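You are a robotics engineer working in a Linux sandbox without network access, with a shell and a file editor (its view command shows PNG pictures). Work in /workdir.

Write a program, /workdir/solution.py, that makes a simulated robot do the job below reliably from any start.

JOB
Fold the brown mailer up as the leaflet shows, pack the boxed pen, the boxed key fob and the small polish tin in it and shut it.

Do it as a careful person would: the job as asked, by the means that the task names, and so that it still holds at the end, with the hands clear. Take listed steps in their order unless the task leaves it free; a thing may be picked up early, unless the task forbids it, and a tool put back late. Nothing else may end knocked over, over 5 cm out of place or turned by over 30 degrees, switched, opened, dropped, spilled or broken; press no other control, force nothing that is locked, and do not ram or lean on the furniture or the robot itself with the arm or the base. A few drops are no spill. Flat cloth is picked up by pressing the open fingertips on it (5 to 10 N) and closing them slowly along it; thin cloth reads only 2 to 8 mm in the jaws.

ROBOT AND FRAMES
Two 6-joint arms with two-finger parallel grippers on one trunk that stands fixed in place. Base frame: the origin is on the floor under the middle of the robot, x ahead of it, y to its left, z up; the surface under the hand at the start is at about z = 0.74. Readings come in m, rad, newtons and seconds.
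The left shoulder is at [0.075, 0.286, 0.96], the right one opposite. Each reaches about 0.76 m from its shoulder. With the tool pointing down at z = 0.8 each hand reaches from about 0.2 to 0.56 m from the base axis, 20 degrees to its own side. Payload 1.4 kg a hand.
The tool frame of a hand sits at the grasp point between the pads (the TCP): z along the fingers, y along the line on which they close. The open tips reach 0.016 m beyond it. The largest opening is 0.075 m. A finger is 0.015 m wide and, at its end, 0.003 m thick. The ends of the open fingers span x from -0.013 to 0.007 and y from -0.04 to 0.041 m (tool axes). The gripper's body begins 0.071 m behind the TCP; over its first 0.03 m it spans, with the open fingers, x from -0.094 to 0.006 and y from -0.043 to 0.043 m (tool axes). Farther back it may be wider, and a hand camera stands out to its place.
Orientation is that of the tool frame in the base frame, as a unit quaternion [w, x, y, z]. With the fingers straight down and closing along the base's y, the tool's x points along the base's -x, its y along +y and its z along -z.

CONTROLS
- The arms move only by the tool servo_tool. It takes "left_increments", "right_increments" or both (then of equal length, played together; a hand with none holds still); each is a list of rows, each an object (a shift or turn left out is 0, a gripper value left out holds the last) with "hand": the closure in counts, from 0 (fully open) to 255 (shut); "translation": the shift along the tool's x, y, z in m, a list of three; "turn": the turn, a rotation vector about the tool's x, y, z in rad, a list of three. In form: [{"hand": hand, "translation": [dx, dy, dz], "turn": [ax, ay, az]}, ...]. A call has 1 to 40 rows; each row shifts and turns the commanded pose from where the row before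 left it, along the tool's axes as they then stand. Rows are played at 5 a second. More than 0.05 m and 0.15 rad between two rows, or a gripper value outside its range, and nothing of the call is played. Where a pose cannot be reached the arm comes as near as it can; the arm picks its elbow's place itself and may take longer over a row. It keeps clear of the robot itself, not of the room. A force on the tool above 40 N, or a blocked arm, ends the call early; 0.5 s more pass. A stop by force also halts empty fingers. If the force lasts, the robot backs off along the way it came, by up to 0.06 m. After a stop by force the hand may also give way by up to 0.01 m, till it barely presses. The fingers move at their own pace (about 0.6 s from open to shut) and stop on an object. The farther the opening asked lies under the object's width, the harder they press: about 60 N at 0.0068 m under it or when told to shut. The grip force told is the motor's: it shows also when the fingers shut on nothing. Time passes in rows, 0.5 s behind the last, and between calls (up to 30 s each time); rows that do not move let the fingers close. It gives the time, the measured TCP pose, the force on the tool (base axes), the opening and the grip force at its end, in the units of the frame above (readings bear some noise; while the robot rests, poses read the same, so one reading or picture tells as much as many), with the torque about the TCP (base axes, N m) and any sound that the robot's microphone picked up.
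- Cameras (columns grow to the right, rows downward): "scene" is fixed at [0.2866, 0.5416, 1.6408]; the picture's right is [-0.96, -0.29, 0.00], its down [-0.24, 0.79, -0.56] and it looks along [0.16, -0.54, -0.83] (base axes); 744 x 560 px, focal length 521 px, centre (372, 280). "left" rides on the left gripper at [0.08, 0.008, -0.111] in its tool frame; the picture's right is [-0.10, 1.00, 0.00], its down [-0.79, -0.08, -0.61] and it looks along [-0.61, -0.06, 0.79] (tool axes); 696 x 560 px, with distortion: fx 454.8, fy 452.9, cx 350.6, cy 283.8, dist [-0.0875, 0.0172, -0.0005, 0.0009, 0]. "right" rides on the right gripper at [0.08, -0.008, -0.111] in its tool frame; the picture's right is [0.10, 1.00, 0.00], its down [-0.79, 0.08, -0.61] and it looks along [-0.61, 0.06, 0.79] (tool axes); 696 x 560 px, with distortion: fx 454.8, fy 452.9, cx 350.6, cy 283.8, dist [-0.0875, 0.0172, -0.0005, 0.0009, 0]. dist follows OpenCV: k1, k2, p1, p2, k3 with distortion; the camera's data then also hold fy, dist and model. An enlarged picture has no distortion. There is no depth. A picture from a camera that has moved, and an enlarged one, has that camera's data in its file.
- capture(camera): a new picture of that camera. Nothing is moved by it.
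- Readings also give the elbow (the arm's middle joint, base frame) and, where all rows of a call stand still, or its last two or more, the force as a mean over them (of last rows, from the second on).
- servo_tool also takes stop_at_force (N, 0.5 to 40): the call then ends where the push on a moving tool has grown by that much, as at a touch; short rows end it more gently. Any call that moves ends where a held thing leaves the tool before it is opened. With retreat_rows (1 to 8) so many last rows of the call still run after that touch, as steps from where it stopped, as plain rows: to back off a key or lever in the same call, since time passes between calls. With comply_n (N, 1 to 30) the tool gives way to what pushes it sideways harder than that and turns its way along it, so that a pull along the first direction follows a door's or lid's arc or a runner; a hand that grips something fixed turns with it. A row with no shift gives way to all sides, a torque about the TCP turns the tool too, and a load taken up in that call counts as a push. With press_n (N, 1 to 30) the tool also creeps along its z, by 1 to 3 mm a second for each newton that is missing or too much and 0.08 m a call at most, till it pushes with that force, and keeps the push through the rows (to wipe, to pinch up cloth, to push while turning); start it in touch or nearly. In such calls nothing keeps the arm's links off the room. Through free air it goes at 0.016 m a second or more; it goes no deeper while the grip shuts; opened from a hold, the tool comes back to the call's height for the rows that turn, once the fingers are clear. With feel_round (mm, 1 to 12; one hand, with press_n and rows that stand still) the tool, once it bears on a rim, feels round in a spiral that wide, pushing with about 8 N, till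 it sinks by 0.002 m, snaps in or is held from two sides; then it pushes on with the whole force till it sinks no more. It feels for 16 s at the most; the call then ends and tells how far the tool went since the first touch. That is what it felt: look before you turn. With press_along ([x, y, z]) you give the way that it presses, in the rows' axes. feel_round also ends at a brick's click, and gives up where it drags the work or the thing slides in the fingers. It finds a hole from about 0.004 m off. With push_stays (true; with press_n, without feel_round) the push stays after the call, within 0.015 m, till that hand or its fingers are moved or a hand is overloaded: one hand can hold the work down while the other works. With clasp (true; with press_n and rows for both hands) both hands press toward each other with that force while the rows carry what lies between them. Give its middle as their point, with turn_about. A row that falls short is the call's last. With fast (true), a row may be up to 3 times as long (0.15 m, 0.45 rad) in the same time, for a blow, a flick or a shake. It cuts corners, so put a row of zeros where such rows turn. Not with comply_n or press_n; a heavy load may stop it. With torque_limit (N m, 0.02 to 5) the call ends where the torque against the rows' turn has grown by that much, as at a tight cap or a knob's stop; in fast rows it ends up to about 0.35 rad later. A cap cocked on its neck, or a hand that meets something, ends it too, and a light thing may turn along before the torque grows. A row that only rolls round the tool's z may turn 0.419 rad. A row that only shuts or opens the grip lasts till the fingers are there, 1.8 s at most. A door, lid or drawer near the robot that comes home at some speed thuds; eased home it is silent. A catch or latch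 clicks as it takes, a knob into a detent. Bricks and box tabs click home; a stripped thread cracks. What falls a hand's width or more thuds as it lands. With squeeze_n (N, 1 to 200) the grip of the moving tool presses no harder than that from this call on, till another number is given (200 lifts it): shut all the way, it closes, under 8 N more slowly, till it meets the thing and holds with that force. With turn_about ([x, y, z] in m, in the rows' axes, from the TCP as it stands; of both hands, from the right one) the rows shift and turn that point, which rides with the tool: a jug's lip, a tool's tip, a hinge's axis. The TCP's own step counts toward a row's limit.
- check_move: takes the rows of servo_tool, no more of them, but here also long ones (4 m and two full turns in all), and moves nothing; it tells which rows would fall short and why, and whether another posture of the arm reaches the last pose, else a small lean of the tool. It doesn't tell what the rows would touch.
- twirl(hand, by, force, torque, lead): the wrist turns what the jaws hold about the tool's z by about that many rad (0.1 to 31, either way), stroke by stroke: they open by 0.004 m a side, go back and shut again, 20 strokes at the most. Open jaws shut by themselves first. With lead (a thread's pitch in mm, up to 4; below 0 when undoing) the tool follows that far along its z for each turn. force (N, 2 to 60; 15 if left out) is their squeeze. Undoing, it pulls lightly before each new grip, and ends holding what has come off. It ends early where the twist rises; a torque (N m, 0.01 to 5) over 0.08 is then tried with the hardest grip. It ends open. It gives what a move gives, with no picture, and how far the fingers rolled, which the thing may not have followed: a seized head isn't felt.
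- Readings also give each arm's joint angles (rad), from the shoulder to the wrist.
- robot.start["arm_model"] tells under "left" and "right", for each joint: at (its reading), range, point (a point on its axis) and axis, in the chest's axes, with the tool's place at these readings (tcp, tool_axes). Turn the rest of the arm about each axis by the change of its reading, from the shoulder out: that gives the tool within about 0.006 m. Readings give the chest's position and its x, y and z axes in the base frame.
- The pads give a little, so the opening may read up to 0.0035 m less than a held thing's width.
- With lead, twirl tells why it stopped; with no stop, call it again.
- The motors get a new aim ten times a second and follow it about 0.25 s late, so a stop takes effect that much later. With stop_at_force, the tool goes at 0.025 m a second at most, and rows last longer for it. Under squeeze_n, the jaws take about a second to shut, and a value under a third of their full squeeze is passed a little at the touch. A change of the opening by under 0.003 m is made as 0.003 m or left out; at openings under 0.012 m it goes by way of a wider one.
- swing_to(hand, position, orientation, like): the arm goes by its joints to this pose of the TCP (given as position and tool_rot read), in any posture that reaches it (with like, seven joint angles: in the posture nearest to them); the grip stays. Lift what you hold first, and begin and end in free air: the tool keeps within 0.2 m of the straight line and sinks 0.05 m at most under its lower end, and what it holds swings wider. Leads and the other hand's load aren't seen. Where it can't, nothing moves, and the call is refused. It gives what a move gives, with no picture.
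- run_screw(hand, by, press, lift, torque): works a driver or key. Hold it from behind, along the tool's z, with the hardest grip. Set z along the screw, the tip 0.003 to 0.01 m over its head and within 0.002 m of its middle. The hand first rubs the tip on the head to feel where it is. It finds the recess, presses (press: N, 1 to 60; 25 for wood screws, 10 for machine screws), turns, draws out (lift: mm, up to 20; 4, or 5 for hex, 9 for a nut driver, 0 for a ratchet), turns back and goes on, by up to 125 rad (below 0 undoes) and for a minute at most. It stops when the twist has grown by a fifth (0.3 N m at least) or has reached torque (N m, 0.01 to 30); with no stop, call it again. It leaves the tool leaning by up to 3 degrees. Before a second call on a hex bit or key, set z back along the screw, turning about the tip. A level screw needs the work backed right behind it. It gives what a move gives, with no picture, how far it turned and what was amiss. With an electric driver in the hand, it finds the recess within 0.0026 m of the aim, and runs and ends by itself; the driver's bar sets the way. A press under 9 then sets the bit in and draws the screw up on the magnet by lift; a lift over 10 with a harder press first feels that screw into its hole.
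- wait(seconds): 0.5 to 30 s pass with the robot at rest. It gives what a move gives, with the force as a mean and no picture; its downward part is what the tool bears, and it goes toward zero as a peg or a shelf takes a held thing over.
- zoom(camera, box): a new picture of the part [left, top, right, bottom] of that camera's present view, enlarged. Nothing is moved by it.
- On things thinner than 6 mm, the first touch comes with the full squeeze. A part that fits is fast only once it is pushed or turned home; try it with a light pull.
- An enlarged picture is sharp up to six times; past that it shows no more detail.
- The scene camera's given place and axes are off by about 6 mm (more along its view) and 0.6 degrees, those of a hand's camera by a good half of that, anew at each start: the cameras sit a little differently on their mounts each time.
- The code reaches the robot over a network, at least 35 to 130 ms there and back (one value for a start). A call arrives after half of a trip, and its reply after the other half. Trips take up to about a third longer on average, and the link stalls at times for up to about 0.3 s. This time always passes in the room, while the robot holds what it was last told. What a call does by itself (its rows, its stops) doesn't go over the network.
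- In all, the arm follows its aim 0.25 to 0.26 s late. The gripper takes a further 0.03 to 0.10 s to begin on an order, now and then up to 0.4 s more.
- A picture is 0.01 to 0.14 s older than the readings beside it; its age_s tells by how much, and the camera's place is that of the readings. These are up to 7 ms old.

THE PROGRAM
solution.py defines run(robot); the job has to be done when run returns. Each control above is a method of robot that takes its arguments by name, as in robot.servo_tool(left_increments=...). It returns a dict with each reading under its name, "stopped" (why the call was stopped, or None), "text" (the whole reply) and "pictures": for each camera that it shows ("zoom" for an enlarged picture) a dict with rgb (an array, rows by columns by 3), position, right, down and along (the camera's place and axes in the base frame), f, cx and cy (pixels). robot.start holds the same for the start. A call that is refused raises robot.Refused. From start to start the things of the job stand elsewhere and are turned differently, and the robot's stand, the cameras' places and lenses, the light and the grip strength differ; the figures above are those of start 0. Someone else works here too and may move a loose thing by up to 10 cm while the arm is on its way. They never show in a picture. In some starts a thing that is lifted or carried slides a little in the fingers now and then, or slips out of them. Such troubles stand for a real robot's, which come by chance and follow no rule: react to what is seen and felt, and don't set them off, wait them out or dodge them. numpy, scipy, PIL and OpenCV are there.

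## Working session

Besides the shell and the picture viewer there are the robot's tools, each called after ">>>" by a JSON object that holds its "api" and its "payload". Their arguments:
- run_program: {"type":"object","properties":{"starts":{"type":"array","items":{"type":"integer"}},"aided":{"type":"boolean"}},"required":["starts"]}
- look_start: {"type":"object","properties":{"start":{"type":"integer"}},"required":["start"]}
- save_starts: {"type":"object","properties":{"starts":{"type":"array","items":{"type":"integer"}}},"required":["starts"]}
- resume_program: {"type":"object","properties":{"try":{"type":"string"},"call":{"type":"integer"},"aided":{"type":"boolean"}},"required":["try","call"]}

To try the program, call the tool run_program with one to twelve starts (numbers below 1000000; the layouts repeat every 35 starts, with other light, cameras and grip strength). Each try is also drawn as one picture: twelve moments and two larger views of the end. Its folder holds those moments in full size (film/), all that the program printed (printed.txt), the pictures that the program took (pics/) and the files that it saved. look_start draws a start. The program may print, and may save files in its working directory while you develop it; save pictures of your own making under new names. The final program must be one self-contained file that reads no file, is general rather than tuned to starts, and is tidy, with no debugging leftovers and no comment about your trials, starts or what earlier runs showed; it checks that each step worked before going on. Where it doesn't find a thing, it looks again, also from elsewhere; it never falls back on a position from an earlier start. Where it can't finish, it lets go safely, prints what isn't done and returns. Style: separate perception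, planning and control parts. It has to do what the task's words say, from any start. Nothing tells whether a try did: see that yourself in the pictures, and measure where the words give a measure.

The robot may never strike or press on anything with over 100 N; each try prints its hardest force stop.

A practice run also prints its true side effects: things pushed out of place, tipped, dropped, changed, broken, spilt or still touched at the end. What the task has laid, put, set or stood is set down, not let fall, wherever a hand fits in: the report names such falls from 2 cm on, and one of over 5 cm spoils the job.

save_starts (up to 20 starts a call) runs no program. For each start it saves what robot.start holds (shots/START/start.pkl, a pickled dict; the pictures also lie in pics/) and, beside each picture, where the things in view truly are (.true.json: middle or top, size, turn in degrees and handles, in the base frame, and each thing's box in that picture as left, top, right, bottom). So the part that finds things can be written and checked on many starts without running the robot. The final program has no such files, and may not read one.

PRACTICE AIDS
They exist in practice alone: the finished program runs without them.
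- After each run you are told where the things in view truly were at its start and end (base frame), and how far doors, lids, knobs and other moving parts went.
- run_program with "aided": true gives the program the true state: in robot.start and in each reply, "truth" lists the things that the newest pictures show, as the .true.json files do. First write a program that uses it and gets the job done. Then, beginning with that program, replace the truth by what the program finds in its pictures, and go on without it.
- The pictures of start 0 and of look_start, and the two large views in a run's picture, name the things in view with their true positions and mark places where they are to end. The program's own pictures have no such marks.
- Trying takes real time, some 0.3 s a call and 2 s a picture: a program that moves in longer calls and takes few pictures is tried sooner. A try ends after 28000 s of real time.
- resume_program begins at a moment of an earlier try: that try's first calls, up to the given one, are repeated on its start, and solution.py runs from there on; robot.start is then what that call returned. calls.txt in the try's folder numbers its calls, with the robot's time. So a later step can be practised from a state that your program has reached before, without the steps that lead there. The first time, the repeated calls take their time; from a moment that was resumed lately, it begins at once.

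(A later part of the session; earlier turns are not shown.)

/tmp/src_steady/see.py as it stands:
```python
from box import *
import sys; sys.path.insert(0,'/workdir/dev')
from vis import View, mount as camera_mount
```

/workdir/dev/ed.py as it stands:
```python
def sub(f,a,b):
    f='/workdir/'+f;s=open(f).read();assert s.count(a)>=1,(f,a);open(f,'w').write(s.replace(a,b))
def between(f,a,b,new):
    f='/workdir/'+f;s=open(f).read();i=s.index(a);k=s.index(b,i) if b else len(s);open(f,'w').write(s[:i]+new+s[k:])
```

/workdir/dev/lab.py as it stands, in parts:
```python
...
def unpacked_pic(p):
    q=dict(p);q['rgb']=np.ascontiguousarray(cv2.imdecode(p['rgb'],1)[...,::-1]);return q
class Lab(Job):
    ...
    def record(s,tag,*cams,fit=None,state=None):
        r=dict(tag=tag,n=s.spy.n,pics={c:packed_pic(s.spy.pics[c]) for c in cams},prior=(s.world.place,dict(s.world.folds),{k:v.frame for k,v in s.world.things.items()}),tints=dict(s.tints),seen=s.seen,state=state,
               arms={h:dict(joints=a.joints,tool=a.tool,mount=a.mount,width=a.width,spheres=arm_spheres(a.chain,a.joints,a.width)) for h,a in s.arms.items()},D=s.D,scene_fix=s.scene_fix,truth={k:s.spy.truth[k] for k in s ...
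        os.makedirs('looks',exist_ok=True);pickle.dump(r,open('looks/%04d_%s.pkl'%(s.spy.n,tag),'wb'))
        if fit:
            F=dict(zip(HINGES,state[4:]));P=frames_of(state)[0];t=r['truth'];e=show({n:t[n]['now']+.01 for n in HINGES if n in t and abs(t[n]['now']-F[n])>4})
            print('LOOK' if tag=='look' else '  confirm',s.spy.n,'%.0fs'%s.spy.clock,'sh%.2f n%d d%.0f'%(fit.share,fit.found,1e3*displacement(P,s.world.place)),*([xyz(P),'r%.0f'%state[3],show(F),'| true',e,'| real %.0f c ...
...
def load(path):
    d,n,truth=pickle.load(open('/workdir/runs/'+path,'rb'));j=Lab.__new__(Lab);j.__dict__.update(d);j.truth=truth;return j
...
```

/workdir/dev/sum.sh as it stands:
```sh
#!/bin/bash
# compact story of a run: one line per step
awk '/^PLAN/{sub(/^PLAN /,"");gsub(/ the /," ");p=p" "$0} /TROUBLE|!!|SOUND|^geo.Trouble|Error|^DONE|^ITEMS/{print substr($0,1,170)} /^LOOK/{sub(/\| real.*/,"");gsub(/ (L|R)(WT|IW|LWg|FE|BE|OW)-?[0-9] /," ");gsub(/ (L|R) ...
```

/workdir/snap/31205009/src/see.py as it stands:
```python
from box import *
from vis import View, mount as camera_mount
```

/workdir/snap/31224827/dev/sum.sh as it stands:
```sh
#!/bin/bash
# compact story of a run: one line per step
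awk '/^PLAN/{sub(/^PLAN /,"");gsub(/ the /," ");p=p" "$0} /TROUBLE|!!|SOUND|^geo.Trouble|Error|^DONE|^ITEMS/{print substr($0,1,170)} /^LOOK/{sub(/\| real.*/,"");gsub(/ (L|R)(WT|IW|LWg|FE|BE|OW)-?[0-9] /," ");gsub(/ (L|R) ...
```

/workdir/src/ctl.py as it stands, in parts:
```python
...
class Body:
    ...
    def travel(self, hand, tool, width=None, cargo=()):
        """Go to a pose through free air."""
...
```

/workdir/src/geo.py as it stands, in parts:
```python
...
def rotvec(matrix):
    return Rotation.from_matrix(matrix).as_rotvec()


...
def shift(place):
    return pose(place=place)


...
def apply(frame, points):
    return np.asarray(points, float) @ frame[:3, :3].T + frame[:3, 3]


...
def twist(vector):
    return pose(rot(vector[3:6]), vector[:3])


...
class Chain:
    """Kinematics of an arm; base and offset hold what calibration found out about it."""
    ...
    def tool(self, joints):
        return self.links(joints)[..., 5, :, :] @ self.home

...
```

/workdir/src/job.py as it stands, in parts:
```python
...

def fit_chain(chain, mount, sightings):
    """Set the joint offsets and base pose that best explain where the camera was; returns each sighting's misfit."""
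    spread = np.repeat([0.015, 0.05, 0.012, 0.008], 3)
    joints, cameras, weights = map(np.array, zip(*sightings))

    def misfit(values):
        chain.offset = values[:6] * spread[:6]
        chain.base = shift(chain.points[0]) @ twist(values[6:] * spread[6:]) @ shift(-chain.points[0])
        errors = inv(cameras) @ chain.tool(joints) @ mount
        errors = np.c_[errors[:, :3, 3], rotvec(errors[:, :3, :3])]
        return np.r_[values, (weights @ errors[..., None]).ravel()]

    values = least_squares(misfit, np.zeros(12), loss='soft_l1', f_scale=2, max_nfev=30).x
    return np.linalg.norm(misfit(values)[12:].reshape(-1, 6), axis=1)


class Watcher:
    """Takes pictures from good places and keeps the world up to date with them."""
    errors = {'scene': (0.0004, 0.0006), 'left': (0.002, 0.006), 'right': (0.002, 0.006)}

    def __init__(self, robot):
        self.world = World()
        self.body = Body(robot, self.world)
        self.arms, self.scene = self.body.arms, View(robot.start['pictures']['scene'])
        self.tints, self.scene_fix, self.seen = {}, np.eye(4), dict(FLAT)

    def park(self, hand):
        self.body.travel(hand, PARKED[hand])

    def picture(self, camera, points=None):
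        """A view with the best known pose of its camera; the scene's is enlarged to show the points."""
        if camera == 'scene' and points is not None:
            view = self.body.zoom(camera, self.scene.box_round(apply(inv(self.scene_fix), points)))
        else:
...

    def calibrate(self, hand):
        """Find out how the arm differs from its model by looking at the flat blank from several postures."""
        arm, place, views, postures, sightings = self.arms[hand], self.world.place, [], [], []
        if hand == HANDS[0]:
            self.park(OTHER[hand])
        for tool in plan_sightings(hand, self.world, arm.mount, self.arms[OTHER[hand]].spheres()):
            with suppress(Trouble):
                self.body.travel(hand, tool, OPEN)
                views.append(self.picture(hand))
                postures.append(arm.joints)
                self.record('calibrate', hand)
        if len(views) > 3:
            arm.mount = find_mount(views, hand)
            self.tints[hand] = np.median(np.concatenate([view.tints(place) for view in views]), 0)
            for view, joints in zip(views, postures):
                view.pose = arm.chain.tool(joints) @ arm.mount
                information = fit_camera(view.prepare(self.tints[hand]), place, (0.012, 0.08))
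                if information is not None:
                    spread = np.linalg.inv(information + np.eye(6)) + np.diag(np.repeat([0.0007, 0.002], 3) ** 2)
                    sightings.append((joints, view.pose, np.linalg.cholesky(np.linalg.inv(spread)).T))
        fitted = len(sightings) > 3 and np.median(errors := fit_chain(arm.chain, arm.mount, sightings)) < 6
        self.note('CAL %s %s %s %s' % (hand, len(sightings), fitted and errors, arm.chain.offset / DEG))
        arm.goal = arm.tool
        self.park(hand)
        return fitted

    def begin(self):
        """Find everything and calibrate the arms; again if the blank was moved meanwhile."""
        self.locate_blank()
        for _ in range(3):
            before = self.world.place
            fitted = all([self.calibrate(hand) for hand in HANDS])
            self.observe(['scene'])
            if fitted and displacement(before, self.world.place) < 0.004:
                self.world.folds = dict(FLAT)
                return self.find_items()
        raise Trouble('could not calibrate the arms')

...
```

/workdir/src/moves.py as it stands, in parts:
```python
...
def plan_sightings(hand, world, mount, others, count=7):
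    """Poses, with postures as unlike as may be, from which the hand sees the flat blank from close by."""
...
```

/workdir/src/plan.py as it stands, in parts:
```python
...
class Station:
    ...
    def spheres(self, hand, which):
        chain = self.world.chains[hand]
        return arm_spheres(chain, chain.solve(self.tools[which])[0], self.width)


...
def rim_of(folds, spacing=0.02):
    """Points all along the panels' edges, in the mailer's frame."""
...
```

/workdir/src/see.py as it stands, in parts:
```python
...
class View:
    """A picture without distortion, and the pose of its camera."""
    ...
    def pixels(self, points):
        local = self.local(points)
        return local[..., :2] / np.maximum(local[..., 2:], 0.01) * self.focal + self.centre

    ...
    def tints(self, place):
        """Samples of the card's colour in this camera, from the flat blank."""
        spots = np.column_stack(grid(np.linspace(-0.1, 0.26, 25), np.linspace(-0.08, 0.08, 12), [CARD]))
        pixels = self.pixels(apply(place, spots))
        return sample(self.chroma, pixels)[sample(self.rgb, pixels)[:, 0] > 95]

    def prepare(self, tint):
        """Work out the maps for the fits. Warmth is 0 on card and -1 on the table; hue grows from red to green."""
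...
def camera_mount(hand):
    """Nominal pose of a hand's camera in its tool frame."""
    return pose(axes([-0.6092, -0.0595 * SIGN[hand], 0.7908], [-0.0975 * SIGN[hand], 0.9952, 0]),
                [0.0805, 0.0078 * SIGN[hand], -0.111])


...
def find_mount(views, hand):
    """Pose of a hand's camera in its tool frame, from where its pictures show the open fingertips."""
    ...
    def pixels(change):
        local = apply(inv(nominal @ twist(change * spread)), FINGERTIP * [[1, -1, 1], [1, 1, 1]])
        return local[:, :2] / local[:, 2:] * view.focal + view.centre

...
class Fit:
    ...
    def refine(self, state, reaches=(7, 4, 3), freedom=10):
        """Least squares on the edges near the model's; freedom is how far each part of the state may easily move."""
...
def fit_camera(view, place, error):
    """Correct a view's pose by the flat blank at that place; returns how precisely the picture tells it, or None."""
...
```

```bash
cd /workdir && sed -n 250,460p src/see.py
```

```text
        along, totals = np.cross(normals, outward), 0
        for view in self.views:
            pixels = view.pixels(points)
            across = unit(view.pixels(points + 0.002 * along) - pixels + 1e-6)[..., ::-1] * [1, -1]
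            contrast = np.max([view.contrast(pixels + step * across, across) for step in (-1.5, 1.5)], 0) ** 2
            shown = COARSE.visible(frames, points, view.pose[:3, 3]) * sample(view.open, pixels)
            totals += (shown * (contrast / (contrast + 0.03 ** 2) - np.where(COARSE.crease, 0.2, 0.45))) @ COARSE.length
        return totals

    def score(self, states, edges=True):
        frames = frames_of(states)
        sunk = np.maximum(TABLE - 0.003 - COARSE.corners(frames)[..., 2].min((1, 2)), 0)
        surprise = np.abs(states[:, None] - self.guesses).min(1)
        return (self.covering(frames) + (1.5 * self.matching(frames) if edges else 0) - 5000 * sunk
                - np.minimum(0.12 * surprise, 3 + 0.01 * surprise).sum(1))

    def scan(self, state, way, span=200, edges=True):
        """The best state along a way."""
        reach = np.linalg.norm(np.ptp(COARSE.corners(frames_of(np.array([state, state + way]))), axis=0), axis=-1).max()
        step = np.clip(0.007 / reach, 1.5, 5)
        states = state + np.outer(np.arange(-int(span / step), int(span / step) + 1) * step, way)
        states = states[np.all((way == 0) | (states > LIMITS[0] - 1e-6) & (states < LIMITS[1] + 1e-6), 1)]
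        if edges:
            rough = self.score(states, False)
            states = states[rough > rough.max() - 60]
        return states[self.score(states, edges).argmax()]

    def measure(self, view, frames, reach):
        """How many pixels each edge point of the model lies off an edge in the view, across which way, and its weight."""
        points, outward, normals = (each[0] for each in FINE.edges(frames[:1]))
        pixels = view.pixels(points)
        across = unit(view.pixels(points + 0.002 * np.cross(normals, outward)) - pixels + 1e-6)[:, ::-1] * [1, -1]
        across *= np.sign(((view.pixels(points + 0.002 * outward) - pixels) * across).sum(1, keepdims=True))
        thickness = np.abs(((view.pixels(points + normals * CARD / 2) - pixels) * across).sum(1))
        cut_shows = ((view.pose[:3, 3] - points) * outward).sum(1) > 0
        steps = np.arange(-reach - 1, reach + 1.1)
        lines = (pixels + across * thickness[:, None])[:, None] + steps[:, None] * across[:, None]
        outline = sum(way * np.minimum(sample(view.warmth, lines - way * step * across[:, None]), 0.3) / 2
                      for way in (1, -1) for step in (1, 2.5))
        beyond = points + 0.004 * (across @ view.pose[:3, :2].T)
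        beyond = beyond + 2 * (beyond - view.pose[:3, 3])
        shown, clear = FINE.visible(frames[[0, 0]], np.array([points, beyond]), view.pose[:3, 3])
        on_rim = (outline.max(1) > 0.3) & clear
        inner = view.contrast(lines - (across * (thickness * cut_shows)[:, None])[:, None], across[:, None])
        strength = np.where(on_rim[:, None], outline, 10 * inner)
        before, middle, after = strength[:, :-2], strength[:, 1:-1], strength[:, 2:]
        peaks = middle * (middle >= np.maximum(before, after)) * (middle > 0.25) * (sample(view.open, lines[:, 1:-1]) > 0.99)
        best = np.arange(len(peaks)), (peaks * np.exp(-0.5 * (steps[1:-1] / reach) ** 2)).argmax(1)
        offsets = steps[1:-1][best[1]] + (0.5 * (before - after) / np.minimum(before - 2 * middle + after, -1e-6))[best].clip(-1, 1)
        weights = (peaks[best] > 0) * np.where(on_rim, 1, np.where(FINE.crease, 0.1, 0.35))
        shown &= sample(view.open, pixels) > 0.99
        return offsets, across, weights * shown, shown

    def refine(self, state, reaches=(7, 4, 3), freedom=10):
        """Least squares on the edges near the model's; freedom is how far each part of the state may easily move."""
        count, first = len(state), state
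        for reach in reaches:
            frames = frames_of(state + np.eye(count + 1, count, -1) * 0.1)
            points, rows, offsets, weights, shown = FINE.edges(frames)[0].astype(float), [], [], [], []
            moved = [untwist(inv(camera) @ view.pose) for camera, view in zip(self.cameras, self.views)]
            for k, view in enumerate(self.views):
                offset, across, weight, seen = self.measure(view, frames, reach)
                local = view.local(points[0])
                slope = np.c_[across * view.focal, -(across * view.focal * local[:, :2]).sum(1) / local[:, 2]] / local[:, 2:]
                row = np.zeros((len(local), count + 6 * len(self.views)))
                row[:, :count] = 10 * ((view.local(points[1:]) - local) * slope).sum(-1).T
                row[:, count + 6 * k:][:, :6] = np.c_[-slope, np.cross(slope, local)]
                rows, offsets, weights, shown = rows + [row], offsets + [offset], weights + [weight], shown + [seen]
            rows, offsets, weights = map(np.concatenate, (rows, offsets, weights))
            prior = np.concatenate([np.broadcast_to(freedom, count), *self.errors]) ** -2.0
            drift, step = np.concatenate([state - first, *moved]), np.zeros(rows.shape[1])
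            for _ in range(5):
                robust = weights / (1 + ((offsets - rows @ step) / max(reach / 3, 1)) ** 2) ** 2 / max(reach / 3, 1) ** 2 / 2
                self.information = rows.T @ (rows * robust[:, None])
                step = np.linalg.solve(self.information + np.diag(prior), rows.T @ (robust * offsets) - prior * drift)
            state = np.clip(state + step[:count], *LIMITS)
            for view, change in zip(self.views, step[count:].reshape(-1, 6)):
                view.pose = view.pose @ twist(change)
        cuts = np.array(shown) & ~FINE.crease
        found = cuts & ((weights > 0) & (np.abs(offsets - rows @ step) < 2)).reshape(cuts.shape)
        self.found, self.share = found.sum(), found.sum() / max(cuts.sum(), 1)
        self.missing = np.bincount(FINE.owner, (cuts & ~found).sum(0)), np.bincount(FINE.owner, cuts.sum(0))
        self.spread = np.sqrt(np.diag(np.linalg.inv(self.information + np.diag(prior))))[:count]
        return state

    def slide(self, state):
        for _ in range(5):
            before = state
            for way, span in zip(SLIDES, (120, 120, 30)):
                state = self.scan(state, way, span, False)
            if np.array_equal(state, before):
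                break
        return state

    def bend(self, state):
        for _ in range(4):
            before = state = self.refine(state)
            for way in BENDS:
                state = self.scan(state, way)
            if np.abs(state - before).max() < 5.1:
                break
        return self.refine(state)

    def solve(self):
        """The state that explains the views best, starting from each guess where it is and where it may have slid."""
        results = []
        for slid, guess in [(slid, guess) for slid in (False, True) for guess in self.guesses]:
            for view, camera in zip(self.views, self.cameras):
                view.pose = camera
            state = self.bend(self.slide(guess) if slid else guess)
            results.append((self.score(state[None])[0], state, self.share, [view.pose for view in self.views]))
            if self.share > 0.85:
                break
        self.results = results
        _, state, _, poses = max(results, key=lambda result: result[0])
        for view, camera in zip(self.views, poses):
            view.pose = camera
        return self.refine(state, (3,))


def fit_camera(view, place, error):
    """Correct a view's pose by the flat blank at that place; returns how precisely the picture tells it, or None."""
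    state = state_of(World().but(place))
    fit = Fit([view], [error], [state])
    view.pose = place @ inv(frames_of(fit.slide(state))[0]) @ view.pose
    fit.refine(state, (14, 9, 6, 4, 3, 3), 1e-3)
    return fit.information[-6:, -6:] if fit.found > 40 and fit.share > 0.6 else None


# ======================================================================================================================
# Perception: flat things on the table
# ======================================================================================================================

TABLE_MIDDLE, TABLE_REACH = (0.48, 0.1), (0.31, 0.55)
COLOURS = {'pen': lambda view: -1.5 * view.warmth - 1.6, 'fob': lambda view: -1.5 * view.hue - 0.8,
           'tin': lambda view: 2.5 * view.hue - 1.3, 'board': lambda view: 3 * np.abs(view.warmth + 1) - 1}


def cells_round(middle, reach, size):
    xs, ys = (at + size * np.arange(-int(far / size), int(far / size) + 1) for at, far in zip(middle, reach))
    return np.stack(np.meshgrid(xs, ys, [TABLE], indexing='ij'), -1)[:, :, 0]


def best_match(evidence, cells, shape, yaws, strictness=1.0):
    """Score and place where the evidence is highest inside a shape and lowest round it; shape gives distances."""
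    size, best = cells[1, 0, 0] - cells[0, 0, 0], (-np.inf, None)
    around = cells_round((0, 0), (0.36, 0.36), size) * (X + Y)
    half = int(np.linalg.norm(around[shape(around) < 0.018], axis=-1).max() / size)
    around = cells_round((0, 0), np.full(2, (half + 0.5) * size), size) * (X + Y)
    padded = np.pad(evidence.astype(np.float32), half)
    for yaw in yaws:
        distance = shape(around @ rot(Z, yaw))
        inside, ring = np.clip(0.5 - distance / size, 0, 1), np.interp(distance, (0, 0.014, 0.018), (0, 1, 0))
        scores = cv2.matchTemplate(padded, np.float32(inside / inside.sum() - strictness * ring / ring.sum()), cv2.TM_CCORR)
        if scores.max() > best[0]:
            best = scores.max(), pose(rot(Z, yaw), cells.reshape(-1, 3)[scores.argmax()])
    return best


def find_blank(view):
    """Where the flat blank lies: its rim is warmer in colour than what is round it."""
    def shape(points):
        distance = np.min([slab.distance(points + Z * CARD / 2) for slab in slabs], 0)
        return np.where(distance < 0.003, -1, distance)

    slabs, cells = World().but(np.eye(4)).slabs().values(), cells_round(TABLE_MIDDLE, (0.4, 0.65), 0.006)
    pixels = view.pixels(cells)
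    warmth, lit = sample(np.float32(view.chroma @ WARMER / (WARMER @ WARMER)), pixels), sample(view.rgb, pixels)[..., 0] > 90
    around = blurred(warmth * lit, 4) / (blurred(lit, 4) + 1e-3)
    return best_match(lit * np.clip(warmth - around, -0.4, 0.4), cells, shape, np.arange(-90, 91, 3) * DEG)[1]


def seen_from_above(views, world, name, cells):
    """At each cell, from 0 to 1, how much the views show a thing's colours there."""
    total, weights = 0, 0
    frames, points = np.array([list(world.frames().values())]), cells.reshape(1, -1, 3)
    for view in views:
        pixels, rays = view.pixels(cells), view.pose[:3, 3] - cells
        shown = COARSE.visible(frames, points, view.pose[:3, 3]).reshape(cells.shape[:2])
        free = sample(np.float32((view.near_arm == 0) | (view.open > 0)), pixels) * (view.local(cells)[..., 2] > 0.05)
        weight = shown * free * view.focal[0] ** 2 * rays[..., 2] ** 2 / np.linalg.norm(rays, axis=-1) ** 4
        total, weights = total + weight * sample(np.clip(COLOURS[name](view), 0, 1), pixels), weights + weight
    return (total + 300) / (weights + 2000)


def find_thing(views, world, name, middle=TABLE_MIDDLE, reach=TABLE_REACH):
    """Frame of an item or of the board, or None. An item is taken to lie on the board until that has been found."""
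    def support(points):
        if name == 'board':
            return np.zeros(points.shape[:-1])
        board = world.things.get('board')
        return np.where(board.distance(points + Z * 0.005) < 0, BOARD[2], 0.001) if board else np.full(points.shape[:-1], BOARD[2])

    def shape(points):
        distance = slab.distance(points + Z * 0.008)
        return np.maximum(distance, 0.004 - stripe.distance(points + Z * 0.008)) if name == 'pen' else distance

    slab, stripe, yaws = slab_of(name, np.eye(4)), Slab.block(np.eye(4), 0.001, 0.1, 0.016), np.arange(0, 180, 6) * DEG
    for size in (0.003, 0.0012):
        cells = cells_round(middle, reach, size)
        evidence = seen_from_above(views, world, name, cells + Z * (support(cells)[..., None] + 0.011))
        if name == 'board':
            evidence *= np.min([panel.distance(cells) for key, panel in world.slabs().items() if key in PANELS], 0) > 0.008
        score, frame = best_match(evidence, cells, shape, [0] if name == 'tin' else yaws, 2 if name == 'pen' else 1.2)
        middle, reach = frame[:2, 3], np.full(2, 0.165 if name == 'board' else 0.1)
        yaws = heading(frame) + np.arange(-6, 7, 1.5) * DEG
    world.last_score = score
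    return shift(Z * support(frame[:3, 3])) @ frame if score > (0.3 if name == 'board' else 0.4) else None
```

```bash
cd /workdir && cat > /tmp/c2.py <<'E'
import sys,pickle,glob;sys.path.insert(0,'/workdir/dev')
from lab import *
j=load('092_start2/ck/0038.pkl');place=j.world.place
rs=[pickle.load(open(f,'rb')) for f in sorted(glob.glob('/workdir/runs/092_start2/looks/*calibrate.pkl'))[7:14]]
views=[View(unpacked_pic(r['pics']['right'])) for r in rs]
mount=find_mount(views,'right');ims=[]
for v,r in zip(views,rs):
    v.pose=Chain('right').tool(r['arms']['right']['joints'])@mount;v.arms=[a['spheres'] for a in r['arms'].values()]
tint=np.median(np.concatenate([v.tints(place) for v in views]),0);print(tint*100,[np.median(v.tints(place),0)*100 for v in views])
for v in views:
    v.prepare(tint);p0=v.pose;px0=v.pixels(apply(place,rim_of(FLAT,.006)));ok=fit_camera(v,place,(0.012,0.08)) is not None
    im=v.rgb.astype(np.uint8)[...,::-1].copy()
    for p in px0: cv2.circle(im,p.astype(int).tolist(),2,(255,0,0),-1)
    for p in v.pixels(apply(place,rim_of(FLAT,.006))): cv2.circle(im,p.astype(int).tolist(),2,(0,255,0) if ok else (0,0,255),-1)
    print(ok,np.array(gap(p0,v.pose))*[1e3,57]);ims.append(cv2.resize(np.vstack([im,np.dstack([np.uint8(127*(v.card*v.open+1))]*3)]),None,fx=.33,fy=.33,interpolation=cv2.INTER_AREA))
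cv2.imwrite('/tmp/m.png',np.hstack(ims))
E
python3 /tmp/c2.py
```

```text
[19.1 29.2] [array([18.6, 28.5], dtype=float32), array([19.6, 29.8], dtype=float32), array([19.4, 29.5], dtype=float32), array([19.1, 29.1], dtype=float32), array([19., 29.], dtype=float32), array([18.8, 28.7], dtype=float32), array([19.5, 30.5], dtype=float32)]
False [14.1  5.7]
False [22.1  1.8]
False [16.6  6.2]
True [31.   6.6]
True [20.1  2.1]
False [16.7  1.5]
True [17.6  6.9]
```

View /tmp/m.png

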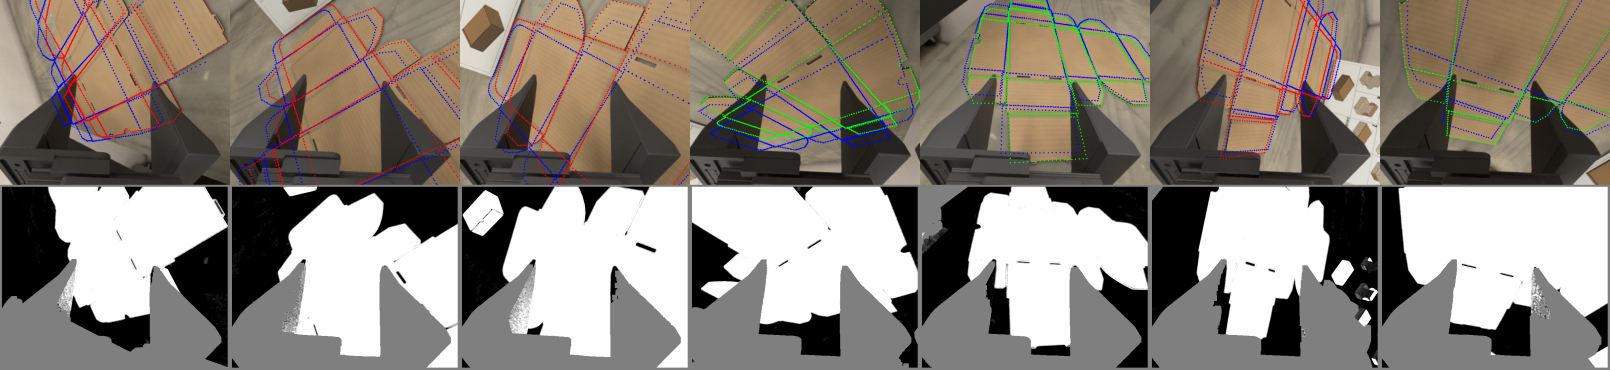

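```bash
cd /workdir && python3 - <<'E'
import sys;sys.path.insert(0,'dev')
from ed import *
sub('src/see.py',"fit.refine(state, (14, 9, 6, 4, 3, 3), 1e-3)","fit.refine(state, (30, 24, 18, 14, 9, 6, 4, 3, 3), 1e-3)")
between('src/job.py',"def fit_chain(","class Watcher:",'''def fit_chain(chain, mount, sightings):
    """Set the joint offsets and base pose that best explain where the camera was; returns each sighting's misfit."""
    spread = np.repeat([0.015, 0.05, 0.012, 0.008], 3)
    joints, cameras, weights = map(np.array, zip(*sightings))

    def misfit(values):
        chain.offset = values[:6] * spread[:6]
        chain.base = shift(chain.points[0]) @ twist(values[6:] * spread[6:]) @ shift(-chain.points[0])
        errors = inv(cameras) @ chain.tool(joints) @ mount
        errors = np.c_[errors[:, :3, 3], rotvec(errors[:, :3, :3])]
        return np.r_[values, (weights @ errors[..., None]).ravel()]

    values = least_squares(misfit, np.zeros(12), loss='soft_l1', f_scale=2, max_nfev=30).x
    return np.linalg.norm(misfit(values)[12:].reshape(-1, 6), axis=1)


def fit_arm(chain, mount, views, postures, place):
    """Fit an arm's chain to views of the flat blank at that place; returns whether that succeeded."""
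    for _ in range(3):
        sightings = []
        for view, joints in zip(views, postures):
            view.pose = chain.tool(joints) @ mount
            if (information := fit_camera(view, place, (0.012, 0.08))) is not None:
                spread = np.linalg.inv(information + np.eye(6)) + np.diag(np.repeat([0.0007, 0.002], 3) ** 2)
                sightings.append((joints, view.pose, np.linalg.cholesky(np.linalg.inv(spread)).T))
        fitting = sum(fit_chain(chain, mount, sightings) < 7) if sightings else 0
        print('  CAL', len(sightings), fitting, chain.offset / DEG)
        if fitting == len(views):
            break
    return fitting > 3


''')
between('src/job.py',"    def calibrate(self, hand):","    def begin(self):",'''    def calibrate(self, hand):
        """Find out how the arm differs from its model by looking at the flat blank from several postures."""
        arm, place, views, postures = self.arms[hand], self.world.place, [], []
        if hand == HANDS[0]:
            self.park(OTHER[hand])
        for tool in plan_sightings(hand, self.world, arm.mount, self.arms[OTHER[hand]].spheres()):
            with suppress(Trouble):
                self.body.travel(hand, tool, OPEN)
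                views.append(self.picture(hand))
                postures.append(arm.joints)
                self.record('calibrate', hand)
        if len(views) < 4:
            return False
        arm.mount = find_mount(views, hand)
        self.tints[hand] = np.median(np.concatenate([view.tints(place) for view in views]), 0)
        fitted = fit_arm(arm.chain, arm.mount, [view.prepare(self.tints[hand]) for view in views], postures, place)
        arm.goal = arm.tool
        self.park(hand)
        return fitted

''')
E
cat dev/ed.py; cat > /tmp/c3.py <<'E'
import sys,pickle,glob;sys.path.insert(0,'/workdir/dev')
from lab import *
for run in sys.argv[1:]:
  j=load(sorted(glob.glob(f'/workdir/runs/{run}/ck/*'))[0].split('runs/')[1]);place=j.world.place
  for h,sl in(('left',slice(0,7)),('right',slice(7,14))):
    rs=[pickle.load(open(f,'rb')) for f in sorted(glob.glob(f'/workdir/runs/{run}/looks/*calibrate.pkl'))[sl]]
    views=[View(unpacked_pic(r['pics'][h])) for r in rs];mount=find_mount(views,h);ch=Chain(h)
    for v,r in zip(views,rs): v.pose=ch.tool(r['arms'][h]['joints'])@mount;v.arms=[a['spheres'] for a in r['arms'].values()]
    tint=np.median(np.concatenate([v.tints(place) for v in views]),0)
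    print(run,h,np.allclose(mount,camera_mount(h)));fit_arm(ch,mount,[v.prepare(tint) for v in views],[r['arms'][h]['joints'] for r in rs],place)
E
python3 /tmp/c3.py 092_start{2,17,9,0,5,11}
```

```text
def sub(f,a,b):
    f='/workdir/'+f;s=open(f).read();assert s.count(a)>=1,(f,a);open(f,'w').write(s.replace(a,b))
def between(f,a,b,new):
    f='/workdir/'+f;s=open(f).read();i=s.index(a);k=s.index(b,i) if b else len(s);open(f,'w').write(s[:i]+new+s[k:])
092_start2 left False
  CAL 7 7 [ 0.4  0.7  0.6 -1.1  0.3  2.7]
092_start2 right False
  CAL 7 7 [-0.6  0.4 -0.3 -3.8 -0.9  4.5]
092_start17 left False
  CAL 7 7 [ 0.8 -0.   0.   3.1  2.3  0.3]
092_start17 right False
  CAL 7 7 [-0.6  0.  -0.4 -0.7 -0.4 -0.3]
092_start9 left False
  CAL 7 7 [ 0.5  0.1  0.3 -1.7  2.   2.3]
092_start9 right False
  CAL 7 7 [-0.9  0.3 -0.8  1.2 -3.4 -3.6]
092_start0 left False
  CAL 7 7 [-0.6 -0.  -0.1  1.1 -3.4 -3.1]
092_start0 right False
  CAL 7 7 [-0.1 -0.2  0.3 -1.  -0.7  2. ]
092_start5 left False
  CAL 7 6 [-0.7  0.6 -0.4 -1.4 -3.3  4.2]
  CAL 7 6 [-0.7  0.6 -0.4 -1.4 -3.3  4.2]
  CAL 7 6 [-0.7  0.6 -0.4 -1.4 -3.3  4.2]
092_start5 right False
  CAL 7 7 [-0.1  0.2  0.1  2.6 -0.2 -0.8]
092_start11 left False
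  CAL 7 7 [ 0.2 -0.1  0.2 -3.   0.8  0.2]
092_start11 right False
  CAL 7 7 [ 0.   0.6 -0.9  3.4 -0.4 -2. ]
```

```bash
cd /workdir && for s in 17 0 5; do grep -A12 -E '^PLAN fold up the (front|back) wall' runs/092_start$s/log.txt | grep -E -A9 'Hook.* 154' | grep -E 'Hook|Press|stage 1[2-9]|settled' | cut -c1-130; done; awk '/^LOOK 667/,/^LOOK 698/' runs/092_start17/log.txt | cut -c1-140 | grep -v '^  place'; dev/sum.sh 092_start5 | cut -c1-130 | tail -22 | head -18; dev/sum.sh 092_start0 | cut -c1-120 | head -24
```

```text
    Hook left 154 z [ 2.5 -2.6 -9.3] x [-0.7 -9.6  2.6] spot [237.2 112.    0. ] f0.00
    Press right 0 z [ 2.6  3.4 -9.1] x [-6.9  7.2  0.7] spot [ -20. -165.    3.] f0.00
    Hook left 154 z [ 2.5 -2.6 -9.3] x [ 0.7  9.7 -2.5] spot [-131.5  -75.     0. ] f0.00
    Press right 0 z [ 3.9  4.7 -7.9] x [-9.1  0.5 -4.2] spot [  20. -165.    3.] f0.00
  stage 129 230 493s [0.4 0.2 3.1] F[ 3.1 -0.3 -3.8] k1.2 FW127 BW77
  stage 154 231 495s [-4.8 -0.6 11.4] F[  5.5  -1.7 -11.2] k1.3 FW140 BW77 LFE-6 RFE-6
  settled 233 496s [-1.4 -0.8  6.6] F[  8.5  -3.2 -17.4] k2.2 FW145 BW77 LFE-16 RFE-16
    Hook left 154 z [ 0.8 -2.5 -9.7] x [ 2.9 -9.2  2.6] spot [234.5 119.5   0. ] f0.00
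    Press right 0 z [ 2.6  3.4 -9.1] x [-6.9  7.2  0.7] spot [ -20. -165.    3.] f0.00
    Hook left 154 z [ 2.5 -2.6 -9.3] x [ 0.7  9.7 -2.5] spot [-131.5  -75.     0. ] f0.00
    Press right 0 z [ 3.9  4.7 -7.9] x [-9.1  0.4 -4.2] spot [  20. -165.    3.] f0.00
  stage 135 340 738s [-0.7 -2.4  3.4] F[ 3.2 -0.1 -4.1] k1.1 FW133 BW76
  stage 154 341 740s [-5.7 -2.9 12. ] F[  7.4  -2.3 -13.5] k1.4 FW141 BW76 LFE-6 RFE-7
  settled 343 741s [-2.3 -2.6  6.8] F[ 10.4  -2.2 -20. ] k2.2 FW146 BW76 LFE-19 RFE-19
    Hook left 154 z [ 0.9 -2.5 -9.7] x [ 2.9 -9.2  2.6] spot [234.5 119.5   0. ] f0.00
    Press right 0 z [ 2.8  3.2 -9. ] x [-6.5  7.5  0.7] spot [ -20. -165.    3.] f0.00
    Hook left 154 z [ 2.6  0.  -9.6] x [ 0. 10.  0.] spot [-131.5  -40.     0. ] f0.00
    Press right 0 z [ 2.2  5.7 -7.9] x [-9.6 -0.2 -2.8] spot [  20. -165.    3.] f0.00
  stage 133 228 482s [2.1 0.1 3.2] F[ 1.9 -0.1 -1.7] k1.0 FW130 BW77
  stage 154 229 484s [-3.1 -0.6 12. ] F[ 4.   0.  -7.8] k1.1 FW140 BW77 LFE-4 RFE-5
  settled 231 485s [-0.2 -0.6  7.6] F[  7.4  -0.6 -15.7] k2.2 FW145 BW77 LFE-16 RFE-16
LOOK 667 1351s sh0.89 n870 d1 (0.425 0.145 7.3) r0 FW62 BW70 L14 LFE85 LBE85 LOW44 LIW17 RFE84 RBE78 ROW40 RWT9 RIW4 | true  | real 1134 cpu
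PLAN roll the right inner wall over 0.19
    Roll right 228 z [ 7.4  0.8 -6.7] x [-6.7 -0.7 -7.4] spot [  15. -228.    0.] f0.00
    FrontClamp left 0 z [ 0.3 -2.6 -9.7] x [ 0.   9.7 -2.6] spot [-63.  65.  46.] f0.00
    place [43.3 17.5  5. ] 0.19 667 1351s 
    place [44.5 14.5  0. ] 0.19 667 1351s 
    place [43.3 17.5 -5. ] 0.19 667 1351s 
    place [42.  14.5  0. ] 0.19 667 1351s 
    place [44.5 14.5 10. ] 0.19 667 1351s 
    place [44.5 20.5  0. ] 0.23 667 1351s 
    place [42.  14.5 10. ] 0.19 667 1351s 
    place [43.3 11.5  5. ] 0.19 667 1351s 
    place [42.  20.5  0. ] 0.19 667 1351s 
    place [44.5 20.5 10. ] 0.19 667 1351s 
    place [45.8 17.5  5. ] 0.19 667 1351s 
    place [43.3 17.5 15. ] 0.19 667 1351s 
    place [42.  20.5 10. ] 0.19 667 1351s 
    place [40.8 17.5  5. ] 0.19 667 1351s 
    place [43.3 11.5 -5. ] 0.19 667 1351s 
    place [43.3 23.5  5. ] 0.23 667 1351s 
    place [45.8 17.5 -5. ] 0.23 667 1351s 
    place [ 44.5  14.5 -10. ] 0.19 667 1351s 
    place [40.8 17.5 -5. ] 0.19 667 1351s 
    place [43.3 11.5 15. ] 0.19 667 1351s 
    place [45.8 11.5  5. ] 0.19 667 1351s 
    place [ 42.   14.5 -10. ] 0.19 667 1351s 
    place [43.3 23.5 -5. ] 0.19 667 1351s 
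    place [40.8 11.5  5. ] 0.19 667 1351s 
    place [45.8 17.5 15. ] 0.19 667 1351s 
    place [ 44.5  20.5 -10. ] 0.19 667 1351s 
    place [ 42.   20.5 -10. ] 0.19 667 1351s 
    place [40.8 17.5 15. ] 0.19 667 1351s 
    place [45.8 11.5 -5. ] 0.19 667 1351s 
    place [45.8 23.5  5. ] 0.23 667 1351s 
    place [43.3 23.5 15. ] 0.19 667 1351s 
    place [44.5 14.5 20. ] 0.19 667 1351s 
    place [42.  14.5 20. ] 0.19 667 1351s 
    place [47.  14.5  0. ] 0.19 667 1351s 
    place [40.8 11.5 -5. ] 0.19 667 1351s 
    place [ 43.3  17.5 -15. ] 0.19 667 1351s 
    place [40.8 23.5  5. ] 0.23 667 1351s 
    place [44.5 20.5 20. ] 0.19 667 1351s 
    place [47.  14.5 10. ] 0.19 667 1351s 
    place [45.8 11.5 15. ] 0.19 667 1351s 
  confirm 670 1363s sh0.91 n338 d1
  clamped 0.0000 674 1369s [ 0.1  0.3 -2.1] F[-0.4  0.3  1.8] k0.0 FW61 BW70 L14
  in 681 1381s [ 3.9 -0.7 -2.3] F[-8.3 -1.1  9.5] k1.0 FW61 BW70 ROW38 RWT10 RIW4
  stage 62 682 1383s [ 4.8  3.2 -0.6] F[ 1.2  0.5 -3.3] k1.0 FW61 ROW54 RWT11 RIW4
  stage 85 683 1384s [7.4 4.7 6.8] F[-1.8 -0.1  0.4] k0.6 FW61 ROW68 RWT14 RIW6
  stage 110 684 1386s [4.5 4.2 2.2] F[-2.  -0.1  1.3] k0.5 FW61 ROW77 RWT17 RIW8
  stage 140 685 1388s [6.2 3.5 4.5] F[-1.6 -0.1  0.1] k0.5 FW61 ROW84 RWT18 RIW8
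  stage 170 686 1390s [ 4.7 -2.5  2.7] F[-0.7  0.5 -0.9] k0.6 FW61 ROW90 RWT16 RIW7
  stage 200 687 1391s [17.5  5.5 22.8] F[-0.4  0.5 -4.8] k0.7 FW61 ROW93 RWT15 RIW6
  TROUBLE the right inner wall is stuck 687 1391s 
LOOK 698 1408s sh0.88 n801 d88 (0.405 0.226 1.1) r0 FW62 BW69 L14 LFE84 LBE85 LOW43 LWT-2 LIW17 RFE85 RBE78 ROW51 RWT8 RIW5 | true  | real 1
 fold up left wall 1.29> 612 1255s sh0.94 d0 (0.430 0.150 7.1) FW64 BW63 L9 le LIW11 re ROW44 RWT10 
 fold up left wall 0.68> 641 1312s sh0.92 d0 (0.430 0.150 7.1) FW64 BW63 L9 le LOW46 LIW16 re ROW44 RWT10 
 fold up back wall 0.81> 663 1351s sh0.93 d1 (0.430 0.151 7.1) FW64 BW64 L9 le LOW43 LIW15 re ROW41 
 fold up back wall 0.84> 685 1390s sh0.93 d1 (0.430 0.152 7.1) FW64 BW65 L9 le LOW43 LIW15 re ROW41 RWT10 
 roll right inner wall over 0.55> 730 1466s sh0.89 d103 (0.391 0.243 4.0) FW62 BW65 L8 le LOW41 LIW15 re ROW50 
 fold up back wall 0.74> 752 1521s sh0.91 d1 (0.391 0.244 4.0) FW62 BW65 L9 le LOW39 re ROW48 RWT12 
 fold up back wall 0.78> 773 1558s sh0.91 d1 (0.392 0.245 3.9) FW62 BW66 L9 le LOW39 re ROW48 RWT12 
 roll right inner wall over 0.58> 819 1635s sh0.90 d111 (0.379 0.350 -4.3) FW62 BW66 L9 le LOW41 re ROW50 RWT10 
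  TROUBLE the arms find no way 819 1635s 
 fold up back wall -inf> 826 1672s sh0.83 d1 (0.379 0.350 -4.2) FW62 BW66 L9 le LOW39 re ROW50 
  TROUBLE the arms find no way 826 1672s 
 fold up back wall -inf> 833 1707s sh0.78 d1 (0.379 0.350 -4.2) FW62 BW66 L8 le LOW39 re ROW50 
> 838 1723s sh0.89 d1 (0.379 0.350 -4.2) FW62 BW66 L9 le LOW39 re ROW50 
  TROUBLE the arms find no way 838 1723s 
 roll right inner wall over -inf> 845 1758s sh0.83 d0 (0.379 0.350 -4.2) FW62 BW67 L9 le LOW38 re ROW51 RIW14 
  TROUBLE the arms find no way 845 1758s 
 fold up back wall -inf> 852 1792s sh0.82 d0 (0.379 0.350 -4.2) FW62 BW66 L9 le LOW39 re ROW51 
  TROUBLE the arms find no way 852 1792s 
> 38 107s sh0.97 d0 (0.336 0.154 -16.8) 
ITEMS tin (0.543 -0.314 0.0) fob (0.432 -0.246 63.0) pen (0.414 -0.325 63.0) board (0.458 -0.303 63.0) []
 fold up back wall 0.27 drag 0.00> 85 193s sh0.98 d21 (0.342 0.173 -2.0)  
 fold up back wall 0.77> 112 246s sh0.95 d9 (0.343 0.174 -2.0) r8 BW10 L-3 
 fold up back wall 0.60> 139 304s sh0.96 d1 (0.342 0.173 -2.0) BW29 RIW3 
 lift front wall -inf drag 0.00> 166 363s sh0.95 d25 (0.399 0.177 3.8) BW30 
 lift front wall 0.69 drag 0.00> 193 419s sh0.95 d13 (0.403 0.176 6.8) BW30 
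 lift front wall 1.14> 224 480s sh0.94 d3 (0.401 0.174 7.4) FW10 BW30 L-2 LWT14 LIW-15 
 fold up back wall 0.38> 258 547s sh0.91 d1 (0.401 0.175 7.7) FW9 BW78 L10 LWT11 LIW-10 
 fold up front wall 0.39> 280 600s sh0.91 d7 (0.404 0.175 9.5) r1 FW7 BW77 L9 LWT12 LIW-15 
 fold up front wall 0.49> 303 654s sh0.92 d1 (0.404 0.175 9.6) FW7 BW76 L10 LWT14 LIW-18 
 fold up front wall 0.50> 326 708s sh0.84 d1 (0.405 0.175 9.7) FW45 BW76 L9 LWT13 LIW-15 
 fold up front wall 0.69> 352 754s sh0.90 d1 (0.405 0.176 9.5) FW80 BW76 L9 RFE-7 
 fold in right back ear 0.40> 381 807s sh0.93 d0 (0.406 0.176 9.5) FW80 BW58 L8 LIW-7 RBE80 
 fold in right front ear 0.66> 406 862s sh0.92 d2 (0.405 0.177 9.0) FW80 BW57 L9 LIW-10 RBE80 
 fold in right front ear 0.77> 434 922s sh0.95 d0 (0.405 0.177 9.0) FW65 BW57 L8 LIW-10 re 
 fold up back wall 0.83> 460 984s sh0.94 d0 (0.405 0.177 9.0) FW65 BW61 L8 LIW-9 re 
 fold up back wall 0.89> 486 1037s sh0.95 d0 (0.406 0.177 9.0) FW65 BW65 L8 LIW-9 re 
 fold in left back ear 0.26 drag 0.00> 512 1100s sh0.96 d13 (0.399 0.155 6.5) FW65 BW65 L8 re 
 fold in left back ear 0.36> 541 1155s sh0.95 d1 (0.400 0.156 6.4) FW65 BW56 L8 LBE82 re 
 fold in left front ear 0.29 drag 0.00> 565 1214s sh0.95 d4 (0.417 0.147 5.3) FW65 BW58 L7 LBE81 re 
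 fold in left front ear 0.39> 592 1264s sh0.94 d0 (0.417 0.148 5.3) FW63 BW58 L8 le re 
 fold up back wall 0.81> 617 1312s sh0.94 d2 (0.418 0.149 5.1) FW63 BW62 L7 le re 
 fold up right wall 1.06> 644 1353s sh0.93 d0 (0.418 0.149 5.1) FW63 BW62 L8 le re 
```

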